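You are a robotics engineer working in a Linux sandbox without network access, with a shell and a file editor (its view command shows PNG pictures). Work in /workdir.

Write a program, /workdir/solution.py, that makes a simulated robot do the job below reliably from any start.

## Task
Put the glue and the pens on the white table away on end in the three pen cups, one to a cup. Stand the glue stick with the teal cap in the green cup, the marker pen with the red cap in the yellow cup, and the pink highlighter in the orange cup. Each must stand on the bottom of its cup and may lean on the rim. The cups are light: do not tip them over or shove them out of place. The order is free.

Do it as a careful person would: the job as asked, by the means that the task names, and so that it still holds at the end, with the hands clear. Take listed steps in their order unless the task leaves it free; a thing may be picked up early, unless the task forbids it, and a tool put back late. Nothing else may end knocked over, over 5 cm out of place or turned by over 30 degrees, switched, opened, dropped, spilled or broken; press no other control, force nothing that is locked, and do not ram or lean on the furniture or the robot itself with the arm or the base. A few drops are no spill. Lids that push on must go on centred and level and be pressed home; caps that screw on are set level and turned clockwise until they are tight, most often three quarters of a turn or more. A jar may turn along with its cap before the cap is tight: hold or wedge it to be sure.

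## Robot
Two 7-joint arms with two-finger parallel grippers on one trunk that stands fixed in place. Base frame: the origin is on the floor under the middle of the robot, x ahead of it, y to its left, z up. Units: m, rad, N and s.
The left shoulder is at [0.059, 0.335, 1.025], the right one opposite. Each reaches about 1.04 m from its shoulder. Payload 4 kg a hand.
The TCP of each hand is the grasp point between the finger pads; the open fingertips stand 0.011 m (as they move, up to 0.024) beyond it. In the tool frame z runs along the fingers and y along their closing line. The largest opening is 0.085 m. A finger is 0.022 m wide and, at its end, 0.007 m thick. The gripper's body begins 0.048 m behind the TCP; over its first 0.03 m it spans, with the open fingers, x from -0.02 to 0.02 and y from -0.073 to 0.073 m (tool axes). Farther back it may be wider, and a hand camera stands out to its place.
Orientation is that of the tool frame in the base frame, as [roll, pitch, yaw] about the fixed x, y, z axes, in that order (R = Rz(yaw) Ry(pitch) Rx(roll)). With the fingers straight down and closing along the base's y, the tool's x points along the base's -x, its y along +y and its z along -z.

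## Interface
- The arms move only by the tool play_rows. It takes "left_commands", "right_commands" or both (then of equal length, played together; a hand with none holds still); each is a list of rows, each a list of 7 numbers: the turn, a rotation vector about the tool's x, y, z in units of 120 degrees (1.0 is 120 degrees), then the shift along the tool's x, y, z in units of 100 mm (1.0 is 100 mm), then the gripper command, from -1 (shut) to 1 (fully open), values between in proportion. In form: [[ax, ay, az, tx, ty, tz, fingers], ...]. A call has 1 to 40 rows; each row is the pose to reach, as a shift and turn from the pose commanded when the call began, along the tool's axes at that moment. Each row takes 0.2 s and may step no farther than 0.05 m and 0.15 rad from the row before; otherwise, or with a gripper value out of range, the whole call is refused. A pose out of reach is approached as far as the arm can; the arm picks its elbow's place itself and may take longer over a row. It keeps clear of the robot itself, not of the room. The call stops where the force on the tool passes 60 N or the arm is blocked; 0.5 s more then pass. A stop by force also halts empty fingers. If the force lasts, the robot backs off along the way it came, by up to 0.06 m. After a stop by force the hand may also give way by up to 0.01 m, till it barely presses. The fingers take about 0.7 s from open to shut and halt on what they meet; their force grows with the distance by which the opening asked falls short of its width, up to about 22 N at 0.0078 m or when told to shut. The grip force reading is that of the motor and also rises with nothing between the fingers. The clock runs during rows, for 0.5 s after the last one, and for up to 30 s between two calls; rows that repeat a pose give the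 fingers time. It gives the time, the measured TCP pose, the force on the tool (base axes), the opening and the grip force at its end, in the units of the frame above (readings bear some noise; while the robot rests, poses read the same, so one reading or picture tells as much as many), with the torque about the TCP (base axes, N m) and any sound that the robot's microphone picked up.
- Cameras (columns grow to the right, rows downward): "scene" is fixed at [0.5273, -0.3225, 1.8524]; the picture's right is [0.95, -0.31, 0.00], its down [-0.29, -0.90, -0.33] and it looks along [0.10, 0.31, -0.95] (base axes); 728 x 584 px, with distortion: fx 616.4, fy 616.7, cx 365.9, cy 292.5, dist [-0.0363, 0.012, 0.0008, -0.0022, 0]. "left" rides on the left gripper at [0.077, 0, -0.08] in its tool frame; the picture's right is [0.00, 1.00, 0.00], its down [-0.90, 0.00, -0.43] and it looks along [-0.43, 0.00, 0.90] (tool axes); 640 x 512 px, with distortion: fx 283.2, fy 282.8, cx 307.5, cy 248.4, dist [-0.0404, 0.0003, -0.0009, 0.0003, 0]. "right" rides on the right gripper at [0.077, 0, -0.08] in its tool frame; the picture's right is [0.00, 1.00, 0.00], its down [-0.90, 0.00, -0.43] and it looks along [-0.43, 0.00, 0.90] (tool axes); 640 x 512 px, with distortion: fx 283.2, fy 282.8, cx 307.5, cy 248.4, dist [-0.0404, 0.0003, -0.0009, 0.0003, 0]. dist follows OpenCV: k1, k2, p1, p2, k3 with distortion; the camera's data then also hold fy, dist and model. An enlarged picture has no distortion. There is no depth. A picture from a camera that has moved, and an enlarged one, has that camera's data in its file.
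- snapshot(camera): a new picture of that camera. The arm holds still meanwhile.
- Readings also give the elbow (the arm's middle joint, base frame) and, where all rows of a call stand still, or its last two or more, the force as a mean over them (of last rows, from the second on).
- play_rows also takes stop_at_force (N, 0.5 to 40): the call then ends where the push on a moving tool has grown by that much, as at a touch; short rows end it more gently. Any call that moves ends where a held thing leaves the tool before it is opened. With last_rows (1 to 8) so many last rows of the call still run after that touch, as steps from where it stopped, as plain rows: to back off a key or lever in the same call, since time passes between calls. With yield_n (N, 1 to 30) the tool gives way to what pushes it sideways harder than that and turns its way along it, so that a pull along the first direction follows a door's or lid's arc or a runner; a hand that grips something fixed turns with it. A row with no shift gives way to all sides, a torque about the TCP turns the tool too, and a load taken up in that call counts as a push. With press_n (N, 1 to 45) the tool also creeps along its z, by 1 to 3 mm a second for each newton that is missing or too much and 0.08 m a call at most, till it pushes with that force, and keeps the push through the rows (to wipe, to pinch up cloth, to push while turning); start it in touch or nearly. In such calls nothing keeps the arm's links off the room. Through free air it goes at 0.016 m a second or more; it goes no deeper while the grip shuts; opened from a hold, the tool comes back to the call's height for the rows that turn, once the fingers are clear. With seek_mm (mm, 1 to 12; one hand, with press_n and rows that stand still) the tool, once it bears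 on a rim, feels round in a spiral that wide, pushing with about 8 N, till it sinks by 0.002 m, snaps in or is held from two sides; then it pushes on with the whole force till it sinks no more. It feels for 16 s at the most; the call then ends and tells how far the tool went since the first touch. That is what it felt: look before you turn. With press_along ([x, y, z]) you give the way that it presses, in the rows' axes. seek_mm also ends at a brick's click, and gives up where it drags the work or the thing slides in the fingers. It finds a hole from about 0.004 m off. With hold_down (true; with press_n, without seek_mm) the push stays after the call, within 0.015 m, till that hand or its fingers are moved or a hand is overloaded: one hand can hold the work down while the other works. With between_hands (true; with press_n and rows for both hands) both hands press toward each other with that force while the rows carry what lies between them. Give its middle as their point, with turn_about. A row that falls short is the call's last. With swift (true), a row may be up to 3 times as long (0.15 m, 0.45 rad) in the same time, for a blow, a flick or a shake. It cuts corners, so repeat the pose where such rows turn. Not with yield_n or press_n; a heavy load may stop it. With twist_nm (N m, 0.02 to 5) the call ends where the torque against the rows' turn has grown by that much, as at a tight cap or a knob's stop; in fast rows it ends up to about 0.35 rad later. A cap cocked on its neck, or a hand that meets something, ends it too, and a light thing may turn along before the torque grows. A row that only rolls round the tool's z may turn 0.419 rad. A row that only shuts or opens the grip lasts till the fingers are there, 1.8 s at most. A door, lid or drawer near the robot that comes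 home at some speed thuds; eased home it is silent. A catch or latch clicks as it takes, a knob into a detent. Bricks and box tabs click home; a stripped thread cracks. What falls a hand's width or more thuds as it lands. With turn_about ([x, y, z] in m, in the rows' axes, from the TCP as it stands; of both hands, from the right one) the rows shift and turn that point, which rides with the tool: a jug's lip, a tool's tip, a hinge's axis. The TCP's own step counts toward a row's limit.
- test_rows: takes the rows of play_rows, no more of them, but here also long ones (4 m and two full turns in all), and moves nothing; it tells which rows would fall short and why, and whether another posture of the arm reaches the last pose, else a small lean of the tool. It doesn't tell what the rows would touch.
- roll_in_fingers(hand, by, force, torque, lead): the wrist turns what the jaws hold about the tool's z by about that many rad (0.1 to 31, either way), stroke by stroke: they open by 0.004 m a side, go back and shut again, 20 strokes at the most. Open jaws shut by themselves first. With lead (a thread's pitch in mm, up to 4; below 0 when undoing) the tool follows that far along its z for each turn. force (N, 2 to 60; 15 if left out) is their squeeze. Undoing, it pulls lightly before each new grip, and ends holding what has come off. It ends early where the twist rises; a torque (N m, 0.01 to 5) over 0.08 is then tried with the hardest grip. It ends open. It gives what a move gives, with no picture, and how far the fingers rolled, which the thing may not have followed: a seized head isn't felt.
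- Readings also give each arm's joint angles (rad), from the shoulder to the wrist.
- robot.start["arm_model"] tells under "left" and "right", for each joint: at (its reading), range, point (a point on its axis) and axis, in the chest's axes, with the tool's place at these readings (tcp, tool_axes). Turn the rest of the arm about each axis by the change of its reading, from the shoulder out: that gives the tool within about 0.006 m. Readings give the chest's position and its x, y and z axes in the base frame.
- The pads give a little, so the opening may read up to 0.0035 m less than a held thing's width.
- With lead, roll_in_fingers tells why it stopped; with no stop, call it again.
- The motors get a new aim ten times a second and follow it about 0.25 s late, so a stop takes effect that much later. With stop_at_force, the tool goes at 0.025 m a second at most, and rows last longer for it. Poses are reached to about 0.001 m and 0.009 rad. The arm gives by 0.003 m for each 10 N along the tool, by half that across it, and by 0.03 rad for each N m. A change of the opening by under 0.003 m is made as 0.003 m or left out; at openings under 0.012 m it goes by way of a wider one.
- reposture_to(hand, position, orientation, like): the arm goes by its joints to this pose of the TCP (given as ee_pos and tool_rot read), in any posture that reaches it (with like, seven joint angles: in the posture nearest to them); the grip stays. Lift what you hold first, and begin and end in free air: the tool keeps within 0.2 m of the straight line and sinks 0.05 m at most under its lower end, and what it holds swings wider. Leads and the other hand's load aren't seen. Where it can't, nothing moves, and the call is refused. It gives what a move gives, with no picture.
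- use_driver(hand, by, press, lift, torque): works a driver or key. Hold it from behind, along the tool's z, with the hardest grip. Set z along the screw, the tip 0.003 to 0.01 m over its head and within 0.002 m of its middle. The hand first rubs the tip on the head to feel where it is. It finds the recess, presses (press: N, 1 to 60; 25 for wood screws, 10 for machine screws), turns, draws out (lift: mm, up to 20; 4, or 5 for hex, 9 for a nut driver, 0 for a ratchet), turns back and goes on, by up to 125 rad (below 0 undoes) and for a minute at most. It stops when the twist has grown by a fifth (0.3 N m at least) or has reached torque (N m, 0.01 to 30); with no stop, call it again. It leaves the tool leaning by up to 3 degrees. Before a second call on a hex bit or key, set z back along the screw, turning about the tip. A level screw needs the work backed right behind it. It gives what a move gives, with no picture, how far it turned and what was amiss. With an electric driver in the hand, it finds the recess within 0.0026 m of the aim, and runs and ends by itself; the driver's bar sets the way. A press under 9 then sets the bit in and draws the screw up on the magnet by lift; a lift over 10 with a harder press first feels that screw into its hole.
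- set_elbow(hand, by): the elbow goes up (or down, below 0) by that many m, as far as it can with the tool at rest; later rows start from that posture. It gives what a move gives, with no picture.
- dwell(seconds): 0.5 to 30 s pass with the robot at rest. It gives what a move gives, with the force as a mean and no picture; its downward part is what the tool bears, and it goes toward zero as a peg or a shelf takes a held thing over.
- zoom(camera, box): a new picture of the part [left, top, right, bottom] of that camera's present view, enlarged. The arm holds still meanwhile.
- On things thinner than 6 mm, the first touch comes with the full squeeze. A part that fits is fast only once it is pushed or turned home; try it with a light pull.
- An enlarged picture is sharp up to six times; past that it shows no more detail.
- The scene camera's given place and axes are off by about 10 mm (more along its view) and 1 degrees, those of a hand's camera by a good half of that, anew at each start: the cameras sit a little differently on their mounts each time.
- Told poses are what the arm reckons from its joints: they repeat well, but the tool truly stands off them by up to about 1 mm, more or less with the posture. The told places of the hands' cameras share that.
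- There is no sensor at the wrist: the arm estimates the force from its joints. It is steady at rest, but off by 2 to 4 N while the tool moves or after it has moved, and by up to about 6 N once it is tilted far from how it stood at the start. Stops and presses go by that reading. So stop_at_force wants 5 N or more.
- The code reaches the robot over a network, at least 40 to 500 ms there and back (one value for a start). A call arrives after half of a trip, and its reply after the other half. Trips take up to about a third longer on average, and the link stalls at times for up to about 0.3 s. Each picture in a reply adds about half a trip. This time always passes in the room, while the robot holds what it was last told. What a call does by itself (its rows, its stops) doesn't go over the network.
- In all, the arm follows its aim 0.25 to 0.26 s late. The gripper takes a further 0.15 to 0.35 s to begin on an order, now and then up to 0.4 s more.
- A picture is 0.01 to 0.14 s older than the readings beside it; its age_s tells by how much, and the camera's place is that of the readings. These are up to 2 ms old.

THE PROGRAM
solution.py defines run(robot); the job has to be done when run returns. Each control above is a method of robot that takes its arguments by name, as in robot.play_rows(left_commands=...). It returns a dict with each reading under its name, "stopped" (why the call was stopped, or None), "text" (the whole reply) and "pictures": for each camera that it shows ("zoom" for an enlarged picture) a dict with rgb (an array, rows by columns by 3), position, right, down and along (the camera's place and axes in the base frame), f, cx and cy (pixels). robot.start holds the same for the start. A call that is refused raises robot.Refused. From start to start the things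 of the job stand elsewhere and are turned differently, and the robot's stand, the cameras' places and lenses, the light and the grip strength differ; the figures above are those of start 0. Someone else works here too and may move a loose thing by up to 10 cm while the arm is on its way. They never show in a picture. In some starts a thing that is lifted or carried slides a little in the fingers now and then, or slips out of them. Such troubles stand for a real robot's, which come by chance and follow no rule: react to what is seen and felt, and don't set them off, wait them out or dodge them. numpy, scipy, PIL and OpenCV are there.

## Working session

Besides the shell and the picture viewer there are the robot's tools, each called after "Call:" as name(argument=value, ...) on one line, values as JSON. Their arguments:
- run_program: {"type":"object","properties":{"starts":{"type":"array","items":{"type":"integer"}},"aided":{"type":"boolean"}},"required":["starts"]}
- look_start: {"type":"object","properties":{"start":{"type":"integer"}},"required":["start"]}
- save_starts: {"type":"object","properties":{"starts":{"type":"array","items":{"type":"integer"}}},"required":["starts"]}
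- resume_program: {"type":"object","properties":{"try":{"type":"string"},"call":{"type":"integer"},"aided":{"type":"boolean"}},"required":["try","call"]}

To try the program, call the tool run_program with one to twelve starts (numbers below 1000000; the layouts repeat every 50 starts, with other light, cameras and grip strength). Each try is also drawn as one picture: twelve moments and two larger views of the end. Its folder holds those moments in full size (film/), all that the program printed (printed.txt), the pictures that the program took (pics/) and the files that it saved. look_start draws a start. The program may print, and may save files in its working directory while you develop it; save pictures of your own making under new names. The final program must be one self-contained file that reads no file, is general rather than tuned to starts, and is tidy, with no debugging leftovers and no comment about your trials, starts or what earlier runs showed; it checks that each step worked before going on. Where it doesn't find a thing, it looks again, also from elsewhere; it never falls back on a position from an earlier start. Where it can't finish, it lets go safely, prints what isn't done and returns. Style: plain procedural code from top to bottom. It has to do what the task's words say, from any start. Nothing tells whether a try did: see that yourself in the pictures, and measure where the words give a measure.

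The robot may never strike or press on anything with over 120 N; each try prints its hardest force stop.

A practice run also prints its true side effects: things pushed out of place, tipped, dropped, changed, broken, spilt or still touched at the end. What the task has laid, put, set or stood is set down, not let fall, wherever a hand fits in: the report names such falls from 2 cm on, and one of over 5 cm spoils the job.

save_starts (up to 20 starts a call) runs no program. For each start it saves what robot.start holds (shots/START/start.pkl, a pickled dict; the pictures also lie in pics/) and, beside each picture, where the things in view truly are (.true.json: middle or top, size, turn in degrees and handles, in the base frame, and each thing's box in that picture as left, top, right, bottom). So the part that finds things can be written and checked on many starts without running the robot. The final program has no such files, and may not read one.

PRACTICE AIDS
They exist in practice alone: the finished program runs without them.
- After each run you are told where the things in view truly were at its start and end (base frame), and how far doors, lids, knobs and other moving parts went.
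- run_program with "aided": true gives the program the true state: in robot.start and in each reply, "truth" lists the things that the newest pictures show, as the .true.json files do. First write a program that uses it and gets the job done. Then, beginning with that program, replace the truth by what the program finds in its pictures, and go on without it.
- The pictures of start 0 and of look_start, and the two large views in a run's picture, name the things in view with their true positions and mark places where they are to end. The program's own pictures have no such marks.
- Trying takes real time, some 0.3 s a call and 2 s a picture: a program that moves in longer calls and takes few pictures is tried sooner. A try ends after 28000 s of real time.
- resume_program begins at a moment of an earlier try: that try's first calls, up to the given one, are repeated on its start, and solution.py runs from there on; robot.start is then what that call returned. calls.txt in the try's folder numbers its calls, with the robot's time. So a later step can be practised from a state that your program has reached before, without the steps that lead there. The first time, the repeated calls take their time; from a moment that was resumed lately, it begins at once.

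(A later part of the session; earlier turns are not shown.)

View /workdir/dev/m0.png

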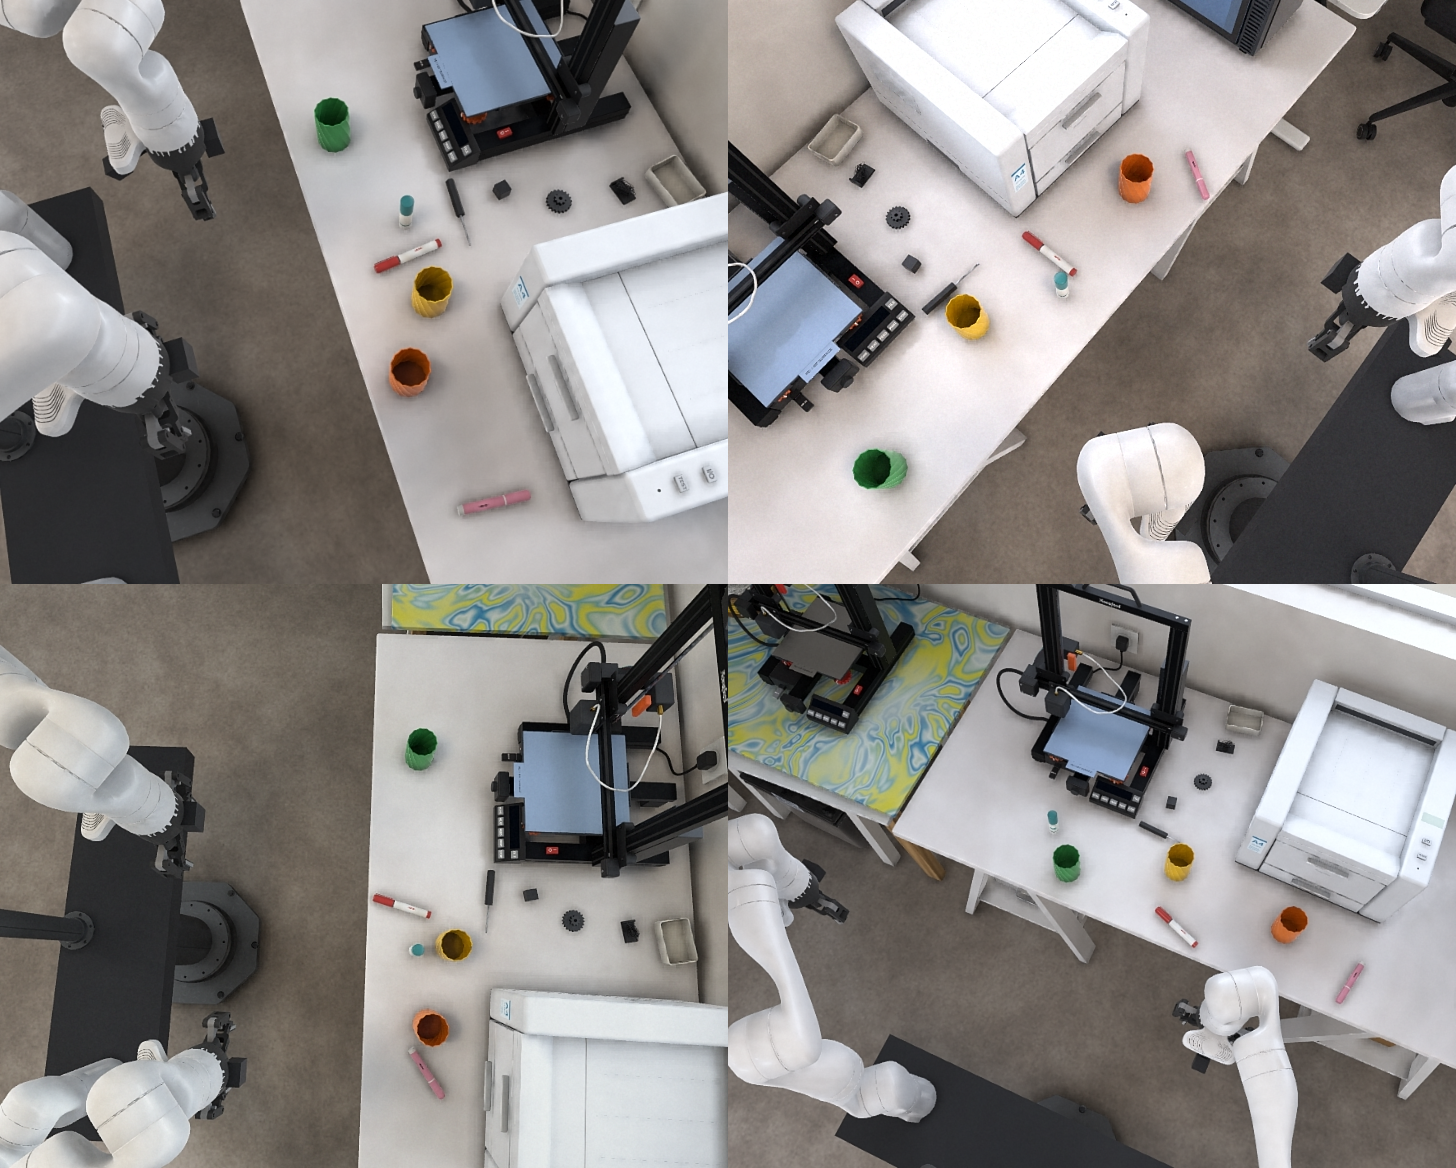

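View /workdir/dev/m1.png

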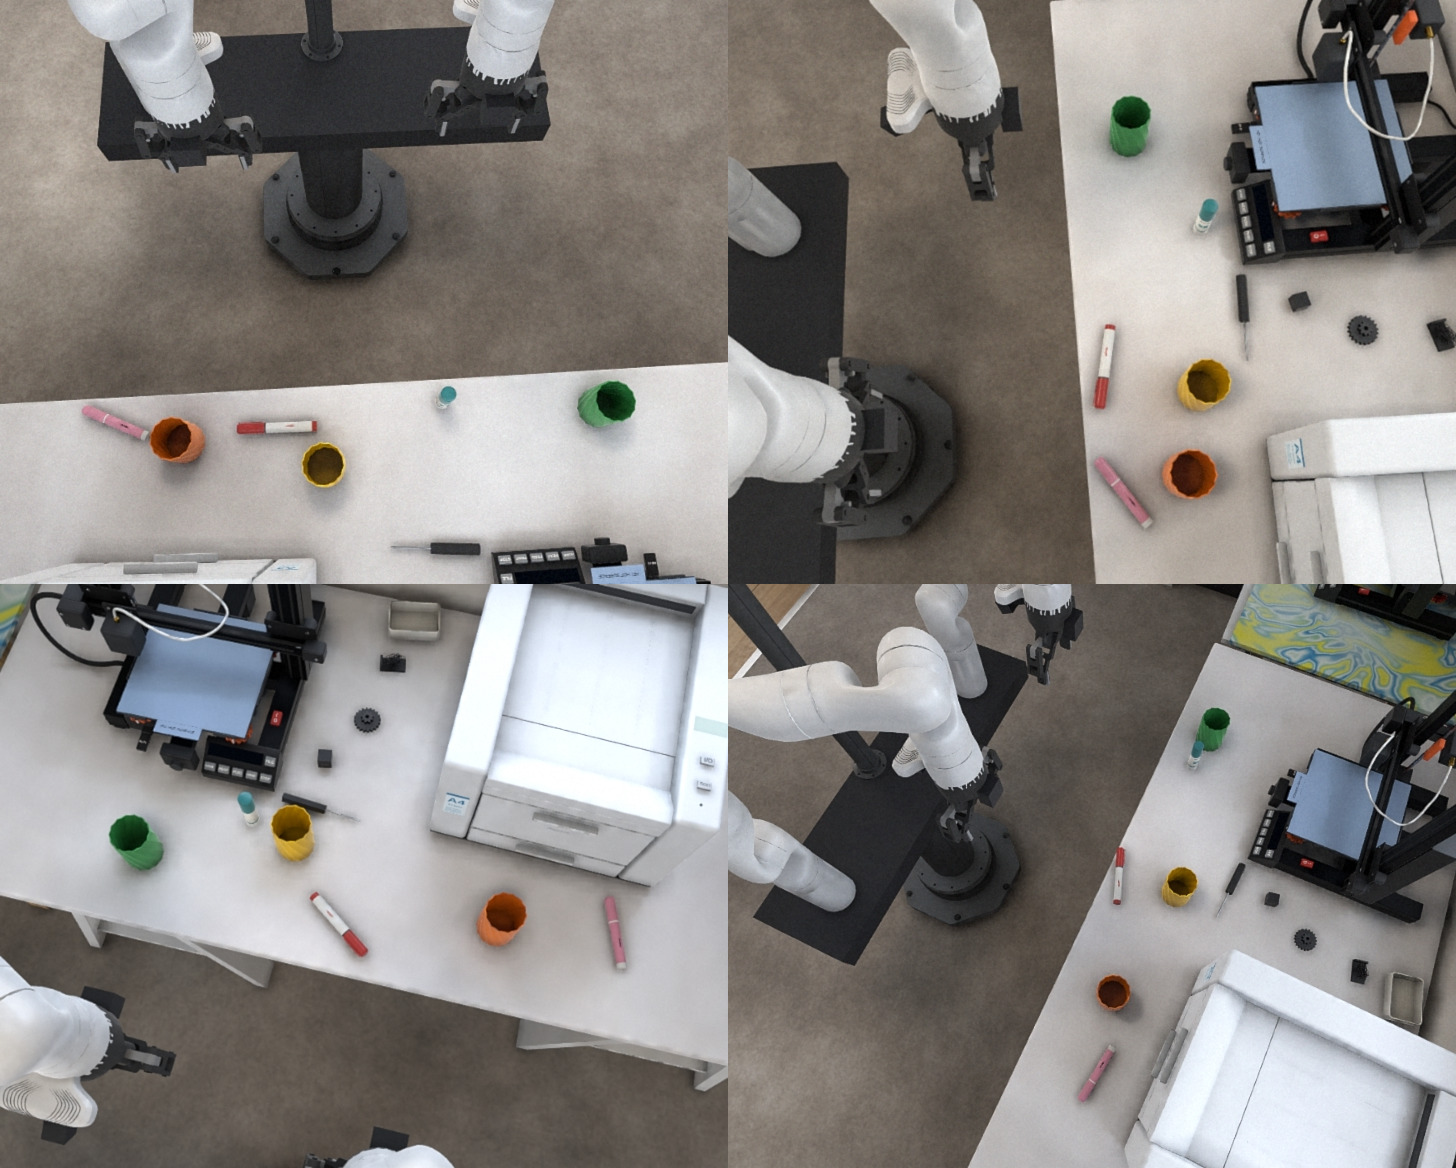

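View /workdir/dev/m2.png

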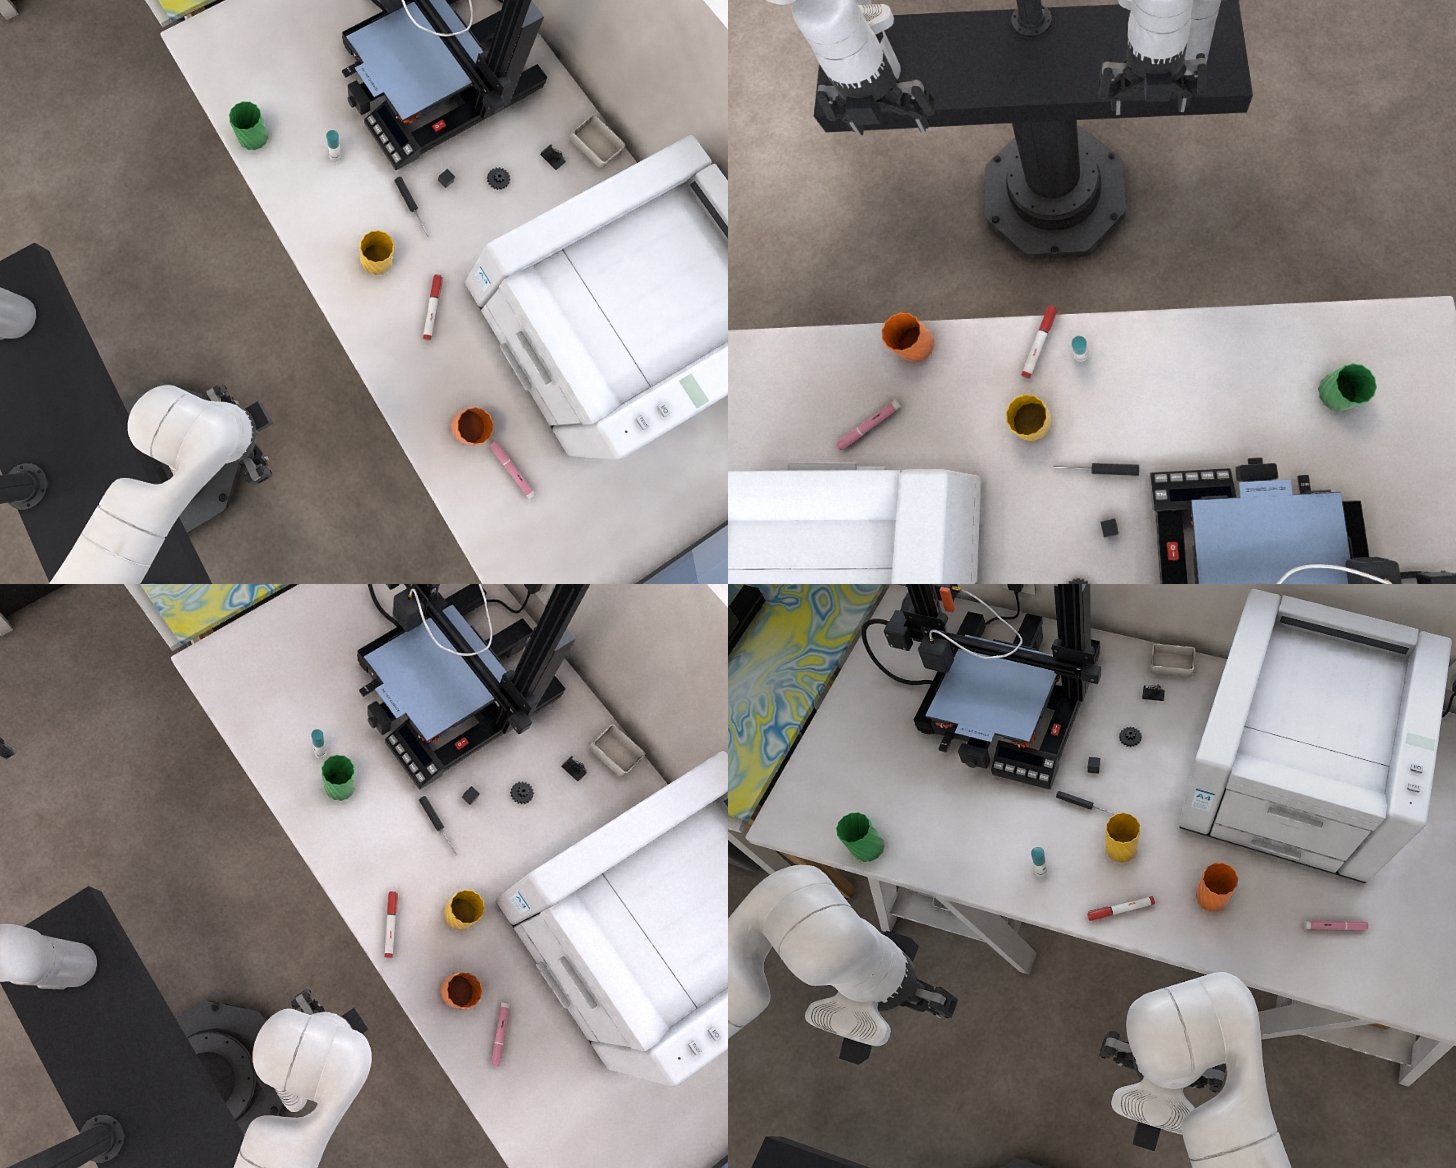

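View /workdir/dev/m3.png

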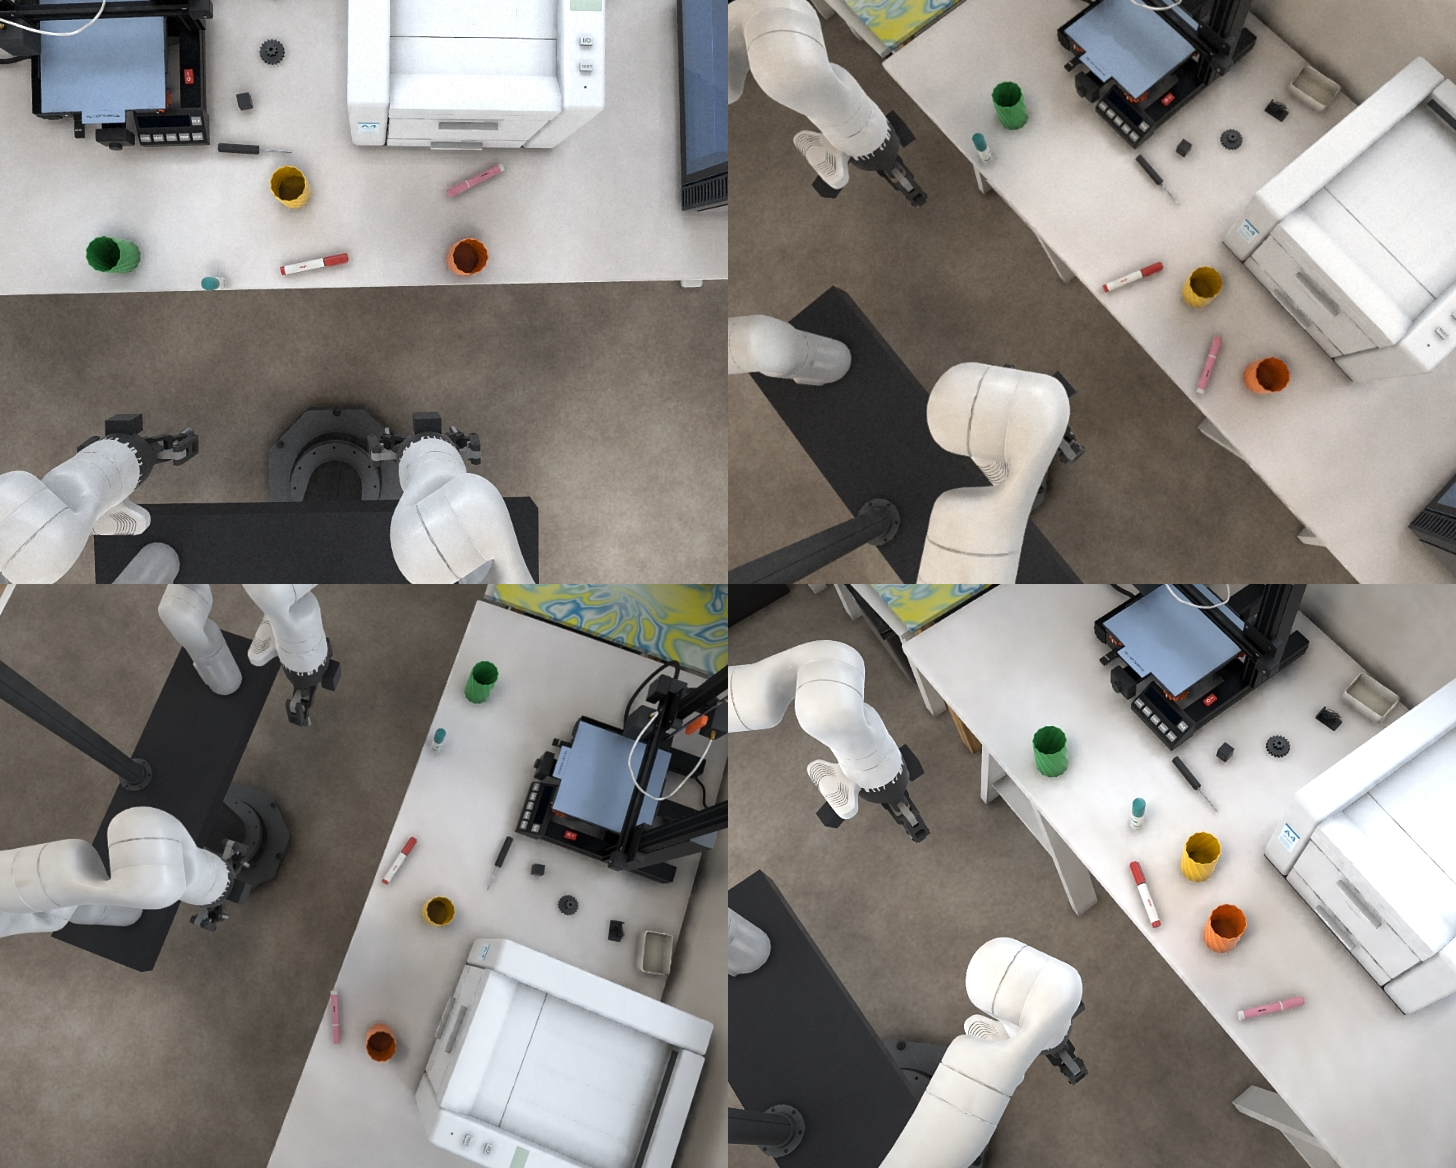

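View /workdir/dev/m4.png

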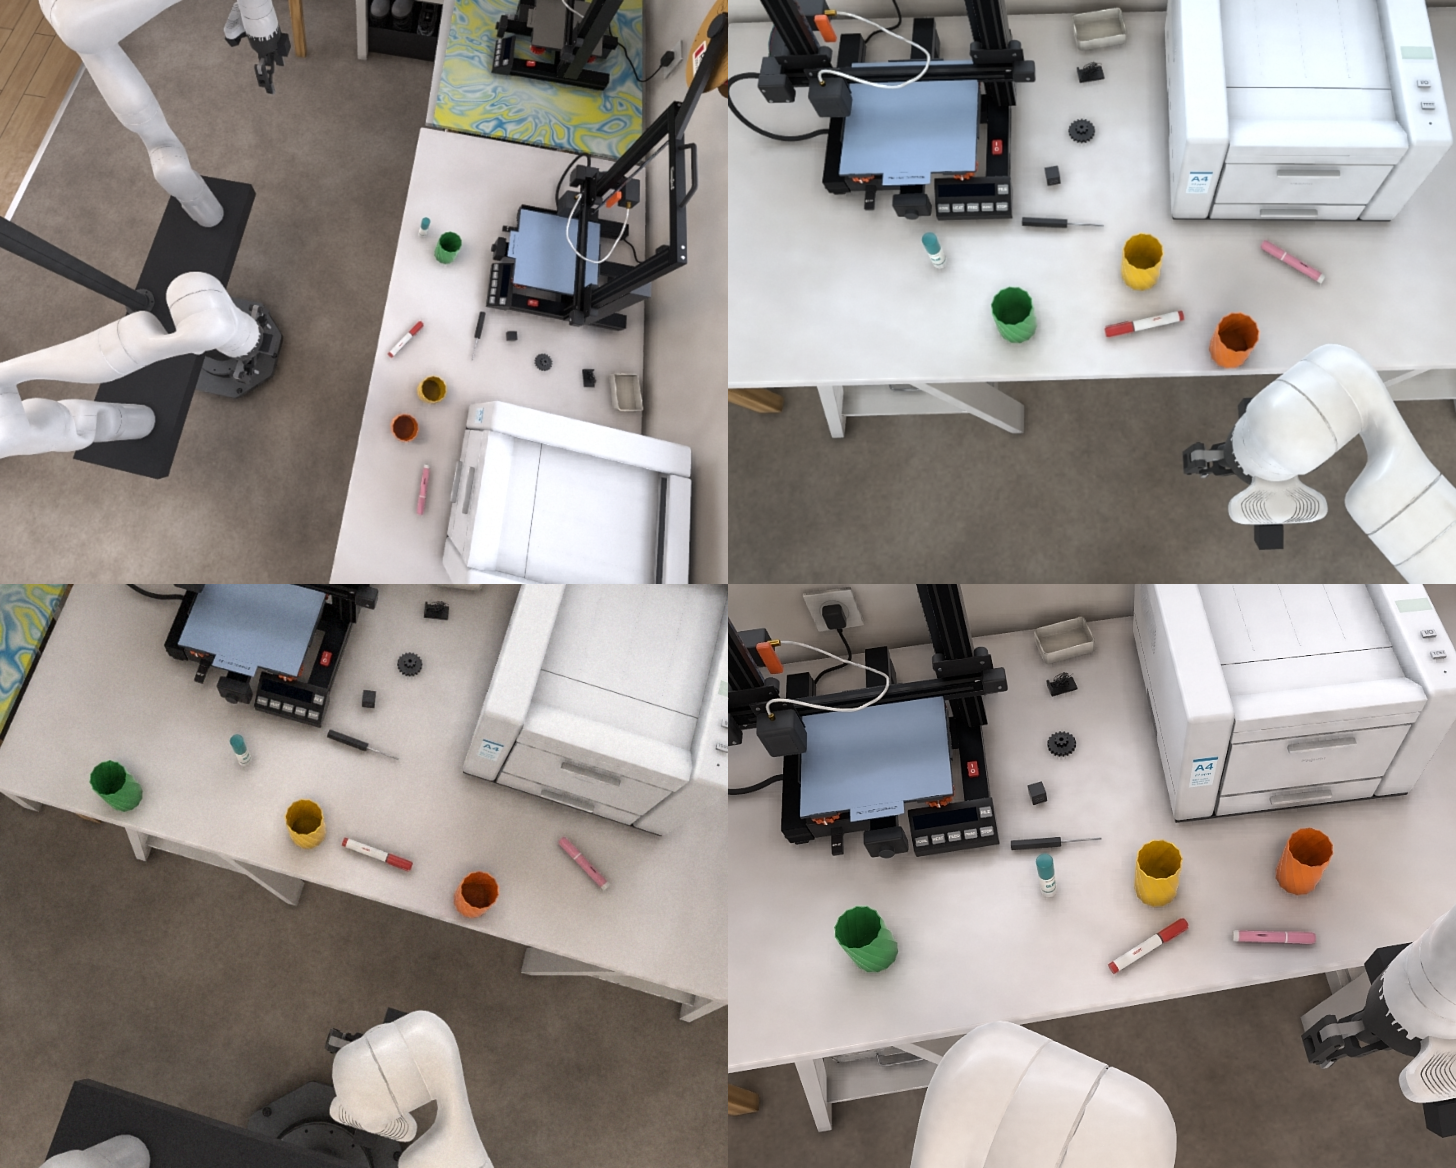

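```bash
cd /workdir; cat > dev/base.py <<'E'
import pickle, time
import numpy as np, cv2
from scipy.spatial.transform import Rotation as Rot

def pose(st, hand):
    return np.array(st[hand+'_ee_pos']), Rot.from_euler('xyz', st[hand+'_tool_rot']).as_matrix()

def rows_to(st, hand, ways, grip, step=0.04, turn=0.13):
    p0,R0=pose(st,hand); p,R=p0,R0; rows=[]
    for p1,R1 in ways:
        v=Rot.from_matrix(R.T@R1).as_rotvec()
        n=max(1,int(np.ceil(max(np.linalg.norm(p1-p)/step,np.linalg.norm(v)/turn))))
        for i in range(1,n+1):
            pi=p+(p1-p)*i/n; Ri=R@Rot.from_rotvec(v*i/n).as_matrix()
            rows.append([*(Rot.from_matrix(R0.T@Ri).as_rotvec()/np.radians(120)),*(R0.T@(pi-p0)/0.1),grip])
        p,R=np.array(p1),R1
    return [[float(x) for x in r] for r in rows]

def frame(z,x):
    z=np.array(z,float); z/=np.linalg.norm(z); x=np.array(x,float); x-=z*(x@z); x/=np.linalg.norm(x)
    return np.column_stack([x,np.cross(z,x),z])
def eul(R): return [float(a) for a in Rot.from_matrix(R).as_euler('xyz')]
def project(pic,P):
    d=np.atleast_2d(P)-pic['position']
    x=d@pic['right']/(d@pic['along']); y=d@pic['down']/(d@pic['along'])
    return np.column_stack([pic['cx']+pic['f']*x,pic['cy']+pic['f']*y])
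E
cat dev/base.py > solution.py; cat >> solution.py <<'E'
def run(robot):
    log=[]
    st=robot.start
    print(st.keys()); print(st.get('truth'))
    def rec(name,r):
        log.append((name,r)); print('##',name,list(r.get('pictures',{}).keys())); print(r['text']); return r
    R1=frame([0.5,0,-1],[1,0,0])
    rows=rows_to(st,'left',[(np.array([0.62,0.2,0.98]),R1)],1)
    r=robot.test_rows(left_commands=rows); print(r)
    rows2=rows_to(st,'left',[(np.array([0.62,0.2,0.98]),R1),(np.array([1.2,0.2,0.98]),R1)],1,step=1,turn=2)
    r=robot.test_rows(left_commands=rows2); print(r)
    # grippers look at each other
    st=rec('a',robot.reposture_to(hand='left',position=[0.5,0.15,1.05],orientation=eul(frame([0,0,-1],[-1,0,0]))))
    st=rec('b',robot.reposture_to(hand='right',position=[0.5,-0.15,1.12],orientation=eul(frame([0,1,0.4],[0,0,1]))))
    rec('side',robot.snapshot(camera='right'))
    st=rec('close',robot.play_rows(left_commands=[[0,0,0,0,0,0,-0.5]]*3))
    rec('zoom',robot.zoom(camera='right',box=[160,100,480,356]))
    st=rec('c',robot.reposture_to(hand='left',position=[0.5,0.15,1.05],orientation=eul(frame([0,0,-1],[0,1,0]))))
    rec('front',robot.snapshot(camera='right'))
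    rec('zoom2',robot.zoom(camera='right',box=[160,100,480,356]))
    st=rec('open',robot.play_rows(left_commands=[[0,0,0,0,0,0,1]]))
    rec('zoom3',robot.zoom(camera='right',box=[160,100,480,356]))
    pickle.dump(log,open('log.pkl','wb'))
E
```

```text
(no output)
```

Call:
run_program(starts=[0], aided=true)

```text
start 0: the program crashed; ended at 2 s after 4 calls; force stops 0; side effects: none; picture: runs/002_start0/film.png
truly, at the start (base frame, m): glue stick middle [0.747, 0.16, 0.818], turned 164.0 degrees; pen cup middle [0.674, 0.391, 0.815], turned -52.0 degrees; marker pen middle [0.728, 0.093, 0.779], turned -174.0 degrees; pen cup middle [0.738, -0.003, 0.815], turned 126.0 degrees; highlighter middle [0.718, -0.371, 0.778], turned -6.0 degrees; pen cup middle [0.652, -0.128, 0.815], turned 72.0 degrees
truly, at the end (base frame, m): glue stick middle [0.747, 0.16, 0.818], turned 164.0 degrees; pen cup middle [0.674, 0.391, 0.815], turned -52.0 degrees; marker pen middle [0.728, 0.093, 0.779], turned -174.0 degrees; pen cup middle [0.738, -0.003, 0.815], turned 126.0 degrees; highlighter middle [0.718, -0.371, 0.778], turned -6.0 degrees; pen cup middle [0.652, -0.128, 0.815], turned 72.0 degrees; hex driver middle [0.855, 0.148, 0.778], turned -95.0 degrees
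t': 'row 1, 2, 3 (row 1: joint 6, 7 at its end (1 is at the shoulder); short by 0.021 m and 0.279 rad; no clear posture reaches the last pose from here)', 'truth': [{'name': 'glue stick', 'centre': [0.747, 0.16, 0.818], 'size': [0.025, 0.024, 0.097], 'yaw': 164.0, 'tilt': 0, 'foot_top_z': [0.77, 0.867]}, {'name': 'pen cup', 'centre': [0.674, 0.391, 0.815], 'size': [0.066, 0.066, 0.09], 'yaw': -52.0, 'tilt': 0, 'foot_top_z': [0.77, 0.86]}, {'name': 'marker pen', 'centre': [0.728, 0.093, 0.779], 'size': [0.135, 0.02, 0.018], 'yaw': -174.0, 'tilt': 0, 'foot_top_z': [0.77, 0.788]}, {'name': 'pen cup', 'centre': [0.738, -0.003, 0.815], 'size': [0.066, 0.066, 0.09], 'yaw': 126.0, 'tilt': 0, 'foot_top_z': [0.77, 0.86]}, {'name': 'highlighter', 'centre': [0.718, -0.371, 0.778], 'size': [0.122, 0.017, 0.017], 'yaw': -6.0, 'tilt': 0, 'foot_top_z': [0.77, 0.787]}, {'name': 'pen cup', 'centre': [0.652, -0.128, 0.815], 'size': [0.066, 0.066, 0.09], 'yaw': 72.0, 'tilt': 0, 'foot_top_z': [0.77, 0.86]}], 'pictures': {}}
## a []
time_s: 2.0
left_ee_pos: [0.5004, 0.1505, 1.0496]
left_tool_rot: [3.141, -0.001, 3.14]
left_force: [-0.5, 1.2, 0.7]
left_moment: [-0.35, -0.08, 0.06]
left_gripper_width: 0.0853
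left_grip_force: 0.1
left_joint angles: [-0.103, 0.532, -0.845, 1.312, 0.391, 1.466, 2.433]
left_elbow: [0.2679, 0.3587, 1.3899]
right_ee_pos: [0.3505, -0.1368, 1.1807]
right_tool_rot: [3.141, 0.002, 3.142]
right_force: [0.2, 0.1, 0.3]
right_moment: [-0.03, 0.04, -0.01]
right_gripper_width: 0.0853
right_grip_force: 0.2
right_joint angles: [0.604, 0.089, 0.023, 1.333, -0.002, 1.717, 2.56]
right_elbow: [0.094, -0.3131, 1.4441]
chest position: [-0.0, -0.0001, 1.0251]
chest axes: [[1.0, 0.0, 0.0], [0.0, 1.0, 0.0], [0.0, 0.0, 1.0]]
Traceback (most recent call last):
  File "solution.py", line 40, in run
    st=rec('b',robot.reposture_to(hand='right',position=[0.5,-0.15,1.12],orientation=eul(frame([0,1,0.4],[0,0,1]))))
               ~~~~~~~~~~~~~~~~~~^^^^^^^^^^^^^^^^^^^^^^^^^^^^^^^^^^^^^^^^^^^^^^^^^^^^^^^^^^^^^^^^^^^^^^^^^^^^^^^^^^
Refused: it found no way there; nothing moved
```

```bash
cd /workdir; ls -R runs/002_start0; cat runs/002_start0/printed.txt | cut -c1-900 | head -8; cat runs/002_start0/calls.txt
```

```text
runs/002_start0:
calls.txt
film
film.png
pics
printed.txt
solution.py

runs/002_start0/film:
00_0s.png
01_0s.png
02_0s.png
03_0s.png
04_0s.png
05_0s.png
06_2s.png
07_2s.png
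08_2s.png
09_2s.png
10_2s.png
11_2s.png

runs/002_start0/pics:
000_left.json
000_left.png
000_right.json
000_right.png
000_scene.json
000_scene.png
dict_keys(['stopped', 'text', 'time_s', 'left_ee_pos', 'left_tool_rot', 'left_force', 'left_moment', 'left_gripper_width', 'left_grip_force', 'left_joint angles', 'left_elbow', 'right_ee_pos', 'right_tool_rot', 'right_force', 'right_moment', 'right_gripper_width', 'right_grip_force', 'right_joint angles', 'right_elbow', 'chest position', 'chest axes', 'truth', 'pictures', 'arm_model'])
[{'name': 'glue stick', 'centre': [0.747, 0.16, 0.818], 'size': [0.025, 0.024, 0.097], 'yaw': 164.0, 'tilt': 0, 'foot_top_z': [0.77, 0.867]}, {'name': 'pen cup', 'centre': [0.674, 0.391, 0.815], 'size': [0.066, 0.066, 0.09], 'yaw': -52.0, 'tilt': 0, 'foot_top_z': [0.77, 0.86]}, {'name': 'marker pen', 'centre': [0.728, 0.093, 0.779], 'size': [0.135, 0.02, 0.018], 'yaw': -174.0, 'tilt': 0, 'foot_top_z': [0.77, 0.788]}, {'name': 'pen cup', 'centre': [0.738, -0.003, 0.815], 'size': [0.066, 0.066, 0.09], 'yaw': 126.0, 'tilt': 0, 'foot_top_z': [0.77, 0.86]}, {'name': 'highlighter', 'centre': [0.718, -0.371, 0.778], 'size': [0.122, 0.017, 0.017], 'yaw': -6.0, 'tilt': 0, 'foot_top_z': [0.77, 0.787]}, {'name': 'pen cup', 'centre': [0.652, -0.128, 0.815], 'size': [0.066, 0.066, 0.09], 'yaw': 72.0, 'tilt': 0, 'foot_top_z': [0.77, 0.86]}]
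{'stopped': None, 'text': 'left hand would fall short: row 11, 12, 13, 14, 15, 16, 17, 18, 19, 20, 21, 22, 23, 24, 25 (row 11: joint 6, 7 at its end (1 is at the shoulder); short by 0.008 m and 0.105 rad; another posture of the arm reaches the last pose)', 'left hand would fall short': 'row 11, 12, 13, 14, 15, 16, 17, 18, 19, 20, 21, 22, 23, 24, 25 (row 11: joint 6, 7 at its end (1 is at the shoulder); short by 0.008 m and 0.105 rad; another posture of the arm reaches the last pose)', 'truth': [{'name': 'glue stick', 'centre': [0.747, 0.16, 0.818], 'size': [0.025, 0.024, 0.097], 'yaw': 164.0, 'tilt': 0, 'foot_top_z': [0.77, 0.867]}, {'name': 'pen cup', 'centre': [0.674, 0.391, 0.815], 'size': [0.066, 0.066, 0.09], 'yaw': -52.0, 'tilt': 0, 'foot_top_z': [0.77, 0.86]}, {'name': 'marker pen', 'centre': [0.728, 0.093, 0.779], 'size': [0.135, 0.02, 0.018], 'yaw': -174.0, 'tilt': 0, 'foot_top_
{'stopped': None, 'text': 'left hand would fall short: row 1, 2, 3 (row 1: joint 6, 7 at its end (1 is at the shoulder); short by 0.021 m and 0.279 rad; no clear posture reaches the last pose from here)', 'left hand would fall short': 'row 1, 2, 3 (row 1: joint 6, 7 at its end (1 is at the shoulder); short by 0.021 m and 0.279 rad; no clear posture reaches the last pose from here)', 'truth': [{'name': 'glue stick', 'centre': [0.747, 0.16, 0.818], 'size': [0.025, 0.024, 0.097], 'yaw': 164.0, 'tilt': 0, 'foot_top_z': [0.77, 0.867]}, {'name': 'pen cup', 'centre': [0.674, 0.391, 0.815], 'size': [0.066, 0.066, 0.09], 'yaw': -52.0, 'tilt': 0, 'foot_top_z': [0.77, 0.86]}, {'name': 'marker pen', 'centre': [0.728, 0.093, 0.779], 'size': [0.135, 0.02, 0.018], 'yaw': -174.0, 'tilt': 0, 'foot_top_z': [0.77, 0.788]}, {'name': 'pen cup', 'centre': [0.738, -0.003, 0.815], 'size': [0.066, 0.066, 0.09],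 
## a []
time_s: 2.0
left_ee_pos: [0.5004, 0.1505, 1.0496]
left_tool_rot: [3.141, -0.001, 3.14]
1 0.2 s test_rows
2 0.4 s test_rows
3 2.0 s reposture_to
```

```bash
cd /workdir; cat >> dev/base.py <<'E'

def make_arm(st, hand):
    m=st['arm_model'][hand]; C=np.array(st['chest axes']).T; c=np.array(st['chest position'])
    return dict(at=np.array(m['at']),lo=np.array(m['range'])[:,0],hi=np.array(m['range'])[:,1],
        point=np.array(m['point'])@C.T+c, axis=np.array(m['axis'])@C.T/np.linalg.norm(m['axis'],axis=1)[:,None],
        tcp=C@np.array(m['tcp'])+c, axes=C@np.array(m['tool_axes']).T)
def fk(arm,q):
    q=np.atleast_2d(q); n=len(q); R=np.tile(np.eye(3),(n,1,1)); t=np.zeros((n,3)); P=[];A=[]
    for j in range(7):
        a,p=arm['axis'][j],arm['point'][j]
        P.append(R@p+t); A.append(R@a)
        Rj=Rot.from_rotvec(np.outer(q[:,j]-arm['at'][j],a)).as_matrix()
        R=R@Rj; t=P[-1]-R@p
    return R@arm['tcp']+t, R@arm['axes'], np.stack(P,1), np.stack(A,1)
def ik(arm,q,p,R,steps=40):
    q=np.array(np.atleast_2d(q),float)
    for _ in range(steps):
        pp,RR,P,A=fk(arm,q)
        e=np.hstack([p-pp,0.3*Rot.from_matrix(R@RR.transpose(0,2,1)).as_rotvec()])
        J=np.concatenate([np.cross(A,pp[:,None]-P),0.3*A],2)
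        dq=(J@np.linalg.solve(J.transpose(0,2,1)@J+1e-4*np.eye(6),e[...,None]))[...,0]
        dq*=np.minimum(1,0.4/np.abs(dq).max(1,keepdims=True).clip(1e-9))
        q=np.clip(q+dq,arm['lo']+0.03,arm['hi']-0.03)
    return q,np.linalg.norm(e,axis=1)
def solve(arm,p,R,q0):
    rng=np.random.default_rng(0)
    Q=np.array(q0)+rng.normal(size=(60,7))*[.3,.2,.3,.2,1,.5,2.5]
    Q,e=ik(arm,np.clip(Q,arm['lo'],arm['hi']),np.array(p),R)
    c=e*1000+np.abs(Q-q0)@[1,1,1,1,.3,.3,.1]+5*np.maximum(0,0.2-np.minimum(Q-arm['lo'],arm['hi']-Q)).sum(1)
    return Q[c.argmin()],e[c.argmin()]
E
cat > dev/t1.py <<'E'
exec(open('dev/base.py').read())
np.set_printoptions(precision=3,suppress=True,linewidth=150)
st=pickle.load(open('shots/0/start.pkl','rb'))
for h in('left','right'):
    a=make_arm(st,h); p,R,P,A=fk(a,np.zeros(7)); print(h,p,R,P,A,sep='\n')
    print(np.linalg.norm(np.diff(P[0],axis=0),axis=1))
a=make_arm(st,'right')
for p,R in [([0.55,-0.10,1.12],frame([0.3,1,-0.1],[0,0,1])),([0.55,-0.10,1.15],frame([0,1,-0.3],[0,0,1])),([0.55,-0.10,1.15],frame([0,1,-0.4],[0,0,-1]))]:
    print(solve(a,p,R,a['at']))
for s in range(20):
    st=pickle.load(open(f'shots/{s}/start.pkl','rb')); print(st['left_joint angles'],st['right_joint angles'])
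E
python3 dev/t1.py
```

```text
left
[[0.06  0.329 2.07 ]]
[[[-1. -0.  0.]
  [ 0. -1. -0.]
  [ 0. -0.  1.]]]
[[[0.06  0.33  0.897]
  [0.06  0.335 1.025]
  [0.06  0.342 1.236]
  [0.06  0.335 1.446]
  [0.06  0.329 1.654]
  [0.06  0.329 1.76 ]
  [0.06  0.329 1.928]]]
[[[ 0.  0. -1.]
  [-0.  1.  0.]
  [ 0. -0.  1.]
  [-0.  1.  0.]
  [ 0. -0.  1.]
  [ 0.  1.  0.]
  [ 0. -0.  1.]]]
[0.129 0.211 0.21  0.208 0.106 0.168]
right
[[ 0.06  -0.329  2.07 ]]
[[[-1. -0. -0.]
  [ 0. -1. -0.]
  [-0. -0.  1.]]]
[[[ 0.06  -0.33   0.897]
  [ 0.06  -0.335  1.025]
  [ 0.06  -0.342  1.235]
  [ 0.06  -0.335  1.446]
  [ 0.06  -0.329  1.654]
  [ 0.06  -0.329  1.76 ]
  [ 0.06  -0.329  1.928]]]
[[[ 0.  0.  1.]
  [-0.  1.  0.]
  [-0.  0. -1.]
  [-0.  1. -0.]
  [-0.  0. -1.]
  [-0.  1.  0.]
  [ 0.  0. -1.]]]
[0.129 0.21  0.211 0.209 0.106 0.168]
(array([-0.136,  0.512,  0.037,  1.94 , -1.616,  1.433,  2.448]), np.float64(5.866668725682985e-16))
(array([-0.12 ,  0.54 ,  0.027,  1.518, -1.26 ,  1.563,  2.079]), np.float64(3.8723582475745325e-16))
(array([-0.035,  0.51 ,  0.131,  1.481, -1.222,  1.572, -1.121]), np.float64(3.7749650314037895e-16))
[-0.253, 0.33, -0.916, 1.489, 0.26, 1.452, 2.475] [0.604, 0.089, 0.023, 1.333, -0.002, 1.717, 2.56]
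[-0.171, 0.332, -0.833, 1.48, 0.244, 1.436, 2.475] [0.278, 0.045, -0.279, 1.414, 0.014, 1.684, 2.587]
[0.456, 0.096, -0.15, 1.333, 0.016, 1.714, 2.545] [-0.513, 0.335, -1.189, 1.506, 0.311, 1.508, 2.466]
[-0.7, 0.077, 0.066, 1.468, -0.003, 1.593, -2.375] [-0.487, 0.295, -1.096, 1.538, 0.265, 1.468, 2.524]
[-0.244, 0.192, -0.728, 1.337, 0.127, 1.658, 2.677] [0.061, 0.307, -0.585, 1.236, 0.169, 1.646, 2.529]
[-0.302, 0.372, -0.731, 1.393, 0.246, 1.47, 2.724] [0.648, 0.182, -0.023, 1.372, 0.003, 1.587, 2.47]
[-0.045, 0.206, -0.525, 1.431, 0.101, 1.532, 2.665] [0.588, 0.113, -0.024, 1.365, 0.002, 1.66, 2.532]
[-0.007, 0.187, -0.459, 1.398, 0.082, 1.574, 2.695] [0.113, 0.316, -0.538, 1.236, 0.161, 1.628, 2.524]
[-0.787, 0.082, 0.0, 1.463, 0.0, 1.597, -2.354] [-0.117, 0.291, -0.709, 1.508, 0.19, 1.412, 2.539]
[-0.195, 0.204, -0.674, 1.504, 0.129, 1.477, 2.66] [-0.267, 0.314, -0.923, 1.449, 0.248, 1.501, 2.491]
[-1.082, 0.075, -0.178, 1.522, 0.016, 1.541, -2.231] [0.356, 0.387, -0.332, 1.215, 0.124, 1.557, 2.475]
[-0.117, 0.251, -0.682, 1.363, 0.155, 1.585, 2.595] [0.016, 0.281, -0.59, 1.299, 0.155, 1.606, 2.56]
[-0.473, 0.407, -1.258, 1.471, 0.387, 1.539, 2.368] [-0.281, 0.257, -0.855, 1.445, 0.194, 1.525, 2.574]
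[-0.949, 0.408, -1.389, 1.492, 0.403, 1.571, 2.717] [0.646, 0.18, -0.024, 1.367, 0.005, 1.593, 2.473]
[-0.033, 0.213, -0.534, 1.396, 0.112, 1.559, 2.651] [-0.154, 0.23, -0.693, 1.346, 0.147, 1.618, 2.621]
[-0.108, 0.284, -0.737, 1.309, 0.19, 1.62, 2.545] [-0.503, 0.185, -0.967, 1.431, 0.152, 1.604, 2.69]
[-0.562, 0.07, 0.297, 1.578, -0.019, 1.497, -2.281] [0.295, 0.358, -0.374, 1.185, 0.129, 1.618, 2.501]
[-0.682, 0.08, 0.072, 1.47, -0.005, 1.593, -2.386] [-0.155, 0.291, -0.77, 1.449, 0.202, 1.482, 2.529]
[-1.038, 0.082, -0.07, 1.581, 0.005, 1.478, -2.173] [0.749, 0.272, 0.007, 1.293, -0.002, 1.576, 2.4]
[0.494, 0.093, -0.101, 1.349, 0.009, 1.702, 2.546] [-0.026, 0.304, -0.668, 1.326, 0.185, 1.576, 2.524]
```

```bash
cd /workdir; cat dev/base.py > solution.py; cat >> solution.py <<'E'
def run(robot):
    log=[]
    st=robot.start
    arms={h:make_arm(st,h) for h in ('left','right')}
    def rec(name,r):
        log.append((name,r)); print('##',name,r.get('time_s'),list(r.get('pictures',{}).keys()),r['stopped'],[r.get(k) for k in ('left_joint angles','right_joint angles','left_gripper_width')]); pickle.dump(log,open('log.pkl','wb')); return r
    def go(hand,p,R):
        q,e=solve(arms[hand],p,R,st[hand+'_joint angles'])
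        return robot.reposture_to(hand=hand,position=p,orientation=eul(R),like=[float(x) for x in q])
    st=rec('a',go('left',[0.5,0.25,1.0],frame([0,0,-1],[-1,0,0])))
    st=rec('b',go('right',[0.5,-0.02,1.10],frame([0,1,-0.1],[0,0,1])))
    rec('side',robot.snapshot(camera='right'))
    st=rec('close',robot.play_rows(left_commands=[[0,0,0,0,0,0,-0.5]]*3)); print(st['text'])
    rec('zoom',robot.zoom(camera='right',box=[150,0,470,320]))
    st=rec('c',go('left',[0.5,0.25,1.0],frame([0,0,-1],[0,1,0])))
    rec('zoom2',robot.zoom(camera='right',box=[150,0,470,320]))
    st=rec('open',robot.play_rows(left_commands=[[0,0,0,0,0,0,1]]))
    rec('zoom3',robot.zoom(camera='right',box=[150,0,470,320]))
    st=rec('d',go('right',[0.4,-0.3,1.10],frame([0,0,-1],[-1,0,0])))
    st=rec('e',go('left',[0.62,0.14,0.93],frame([1,0,-1],[1,0,1])))
    r=rec('look',robot.snapshot(camera='left'))
    for P in ([0.747,0.16,0.818],[0.728,0.093,0.779],[0.738,-0.003,0.815]):
        u,v=project(r['pictures']['left'],P)[0]
        rec('z',robot.zoom(camera='left',box=[int(u-80),int(v-80),int(u+80),int(v+80)]))
E
```

```text
(no output)
```

Call:
run_program(starts=[0], aided=true)

```text
start 0: the program ran to its end; ended at 39 s after 15 calls; force stops 0; side effects: none; picture: runs/003_start0/film.png
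truly, at the start (base frame, m): glue stick middle [0.747, 0.16, 0.818], turned 164.0 degrees; pen cup middle [0.674, 0.391, 0.815], turned -52.0 degrees; marker pen middle [0.728, 0.093, 0.779], turned -174.0 degrees; pen cup middle [0.738, -0.003, 0.815], turned 126.0 degrees; highlighter middle [0.718, -0.371, 0.778], turned -6.0 degrees; pen cup middle [0.652, -0.128, 0.815], turned 72.0 degrees
truly, at the end (base frame, m): glue stick middle [0.747, 0.16, 0.818], turned 164.0 degrees; pen cup middle [0.674, 0.391, 0.815], turned -52.0 degrees; marker pen middle [0.728, 0.093, 0.779], turned -174.0 degrees; pen cup middle [0.738, -0.003, 0.815], turned 126.0 degrees; highlighter middle [0.718, -0.371, 0.778], turned -6.0 degrees; pen cup middle [0.652, -0.128, 0.815], turned 72.0 degrees; hex driver middle [0.855, 0.148, 0.778], turned -95.0 degrees; second filament printer stop button middle [0.877, 0.253, 0.806], slid to -0.0 (shut 0.0, open 0.003); second filament printer print button middle [0.877, 0.278, 0.806], slid to -0.0 (shut 0.0, open 0.003); second filament printer file button middle [0.903, 0.25, 0.821], slid to -0.0 (shut 0.0, open 0.003); second filament printer feed button middle [0.877, 0.304, 0.806], slid to -0.0 (shut 0.0, open 0.003); second filament printer heat button middle [0.877, 0.329, 0.806], slid to -0.0 (shut 0.0, open 0.003); second filament printer home button middle [0.877, 0.355, 0.806], slid to -0.0 (shut 0.0, open 0.003); test cube middle [0.95, 0.165, 0.782], turned -80.0 degrees; second filament printer second levelling wheel middle [0.943, 0.319, 0.838], turned to 0.0 degrees (shut -90.0, open 90.0); second filament printer power switch middle [0.988, 0.262, 0.822], turned to -9.0 degrees (shut -9.0, open 9.0)
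truly, parts that move: second filament printer stop button slides from 0 (shut) to 3 (open) mm: -0 at the start, -0 to -0 on the way, -0 at the end; second filament printer print button slides from 0 (shut) to 3 (open) mm: -0 at the start, -0 to -0 on the way, -0 at the end; second filament printer feed button slides from 0 (shut) to 3 (open) mm: -0 at the start, -0 to -0 on the way, -0 at the end; second filament printer heat button slides from 0 (shut) to 3 (open) mm: -0 at the start, -0 to -0 on the way, -0 at the end; second filament printer home button slides from 0 (shut) to 3 (open) mm: -0 at the start, -0 to -0 on the way, -0 at the end; second filament printer file button slides from 0 (shut) to 3 (open) mm: -0 at the start, -0 to -0 on the way, -0 at the end; second filament printer second levelling wheel turns from -90 (shut) to 90 (open) degrees: 0 at the start, 0 to 0 on the way, 0 at the end; second filament printer power switch turns from -9 (shut) to 9 (open) degrees: -9 at the start, -9 to -9 on the way, -9 at the end
## a 1.5 [] None [[-0.379, 0.511, -0.871, 1.529, 0.4, 1.29, 2.601], [0.604, 0.089, 0.023, 1.333, -0.002, 1.717, 2.56], 0.0853]
## b 6.8 [] None [[-0.379, 0.51, -0.871, 1.531, 0.4, 1.288, 2.601], [0.002, 0.602, 0.0, 1.843, -1.506, 1.494, 2.44], 0.0853]
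## side None ['right'] None [None, None, None]
## close 9.5 [] None [[-0.379, 0.51, -0.871, 1.531, 0.4, 1.288, 2.601], [0.002, 0.602, 0.0, 1.843, -1.506, 1.494, 2.44], 0.0216]
time_s: 9.5
left_ee_pos: [0.5003, 0.25, 0.9996]
left_tool_rot: [3.141, 0.0, 3.14]
left_force: [0.5, 0.8, -0.4]
left_mean force: [0.48, 0.87, -0.42]
left_moment: [-0.2, -0.01, 0.08]
left_gripper_width: 0.0216
left_grip_force: 0.2
left_joint angles: [-0.379, 0.51, -0.871, 1.531, 0.4, 1.288, 2.601]
left_elbow: [0.244, 0.4118, 1.3939]
right_ee_pos: [0.4997, -0.0199, 1.1]
right_tool_rot: [-3.126, -1.469, 1.557]
right_force: [1.2, -3.3, -0.6]
right_mean force: [1.24, -3.23, -0.71]
right_moment: [0.1, 0.35, 0.41]
right_gripper_width: 0.0853
right_grip_force: 0.0
right_joint angles: [0.002, 0.602, 0.0, 1.843, -1.506, 1.494, 2.44]
right_elbow: [0.2981, -0.3348, 1.3719]
left joints allow a turn about the tool's z of: [1.047, -6.283]
chest position: [-0.0, -0.0001, 1.0251]
chest axes: [[1.0, 0.0, 0.0], [0.0, 1.0, 0.0], [0.0, 0.0, 1.0]]
## zoom None ['zoom'] None [None, None, None]
## c 24.4 [] None [[-0.386, 0.513, -0.885, 1.531, 0.407, 1.288, -2.114], [0.002, 0.602, 0.0, 1.841, -1.506, 1.494, 2.44], 0.0216]
## zoom2 None ['zoom'] None [None, None, None]
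## open 26.5 [] None [[-0.386, 0.513, -0.883, 1.531, 0.405, 1.288, -2.121], [0.002, 0.602, 0.0, 1.841, -1.506, 1.494, 2.44], 0.0853]
## zoom3 None ['zoom'] None [None, None, None]
## d 32.2 [] None [[-0.386, 0.513, -0.881, 1.531, 0.405, 1.288, -2.121], [-0.173, 0.08, -0.279, 1.604, 0.019, 1.461, 3.032], 0.0853]
## e 37.1 [] None [[-0.073, 0.665, -0.855, 1.965, 1.775, 0.822, -1.953], [-0.173, 0.08, -0.279, 1.604, 0.019, 1.463, 3.032], 0.0853]
## look None ['left'] None [None, None, None]
## z None ['zoom'] None [None, None, None]
## z None ['zoom'] None [None, None, None]
## z None ['zoom'] None [None, None, None]
```

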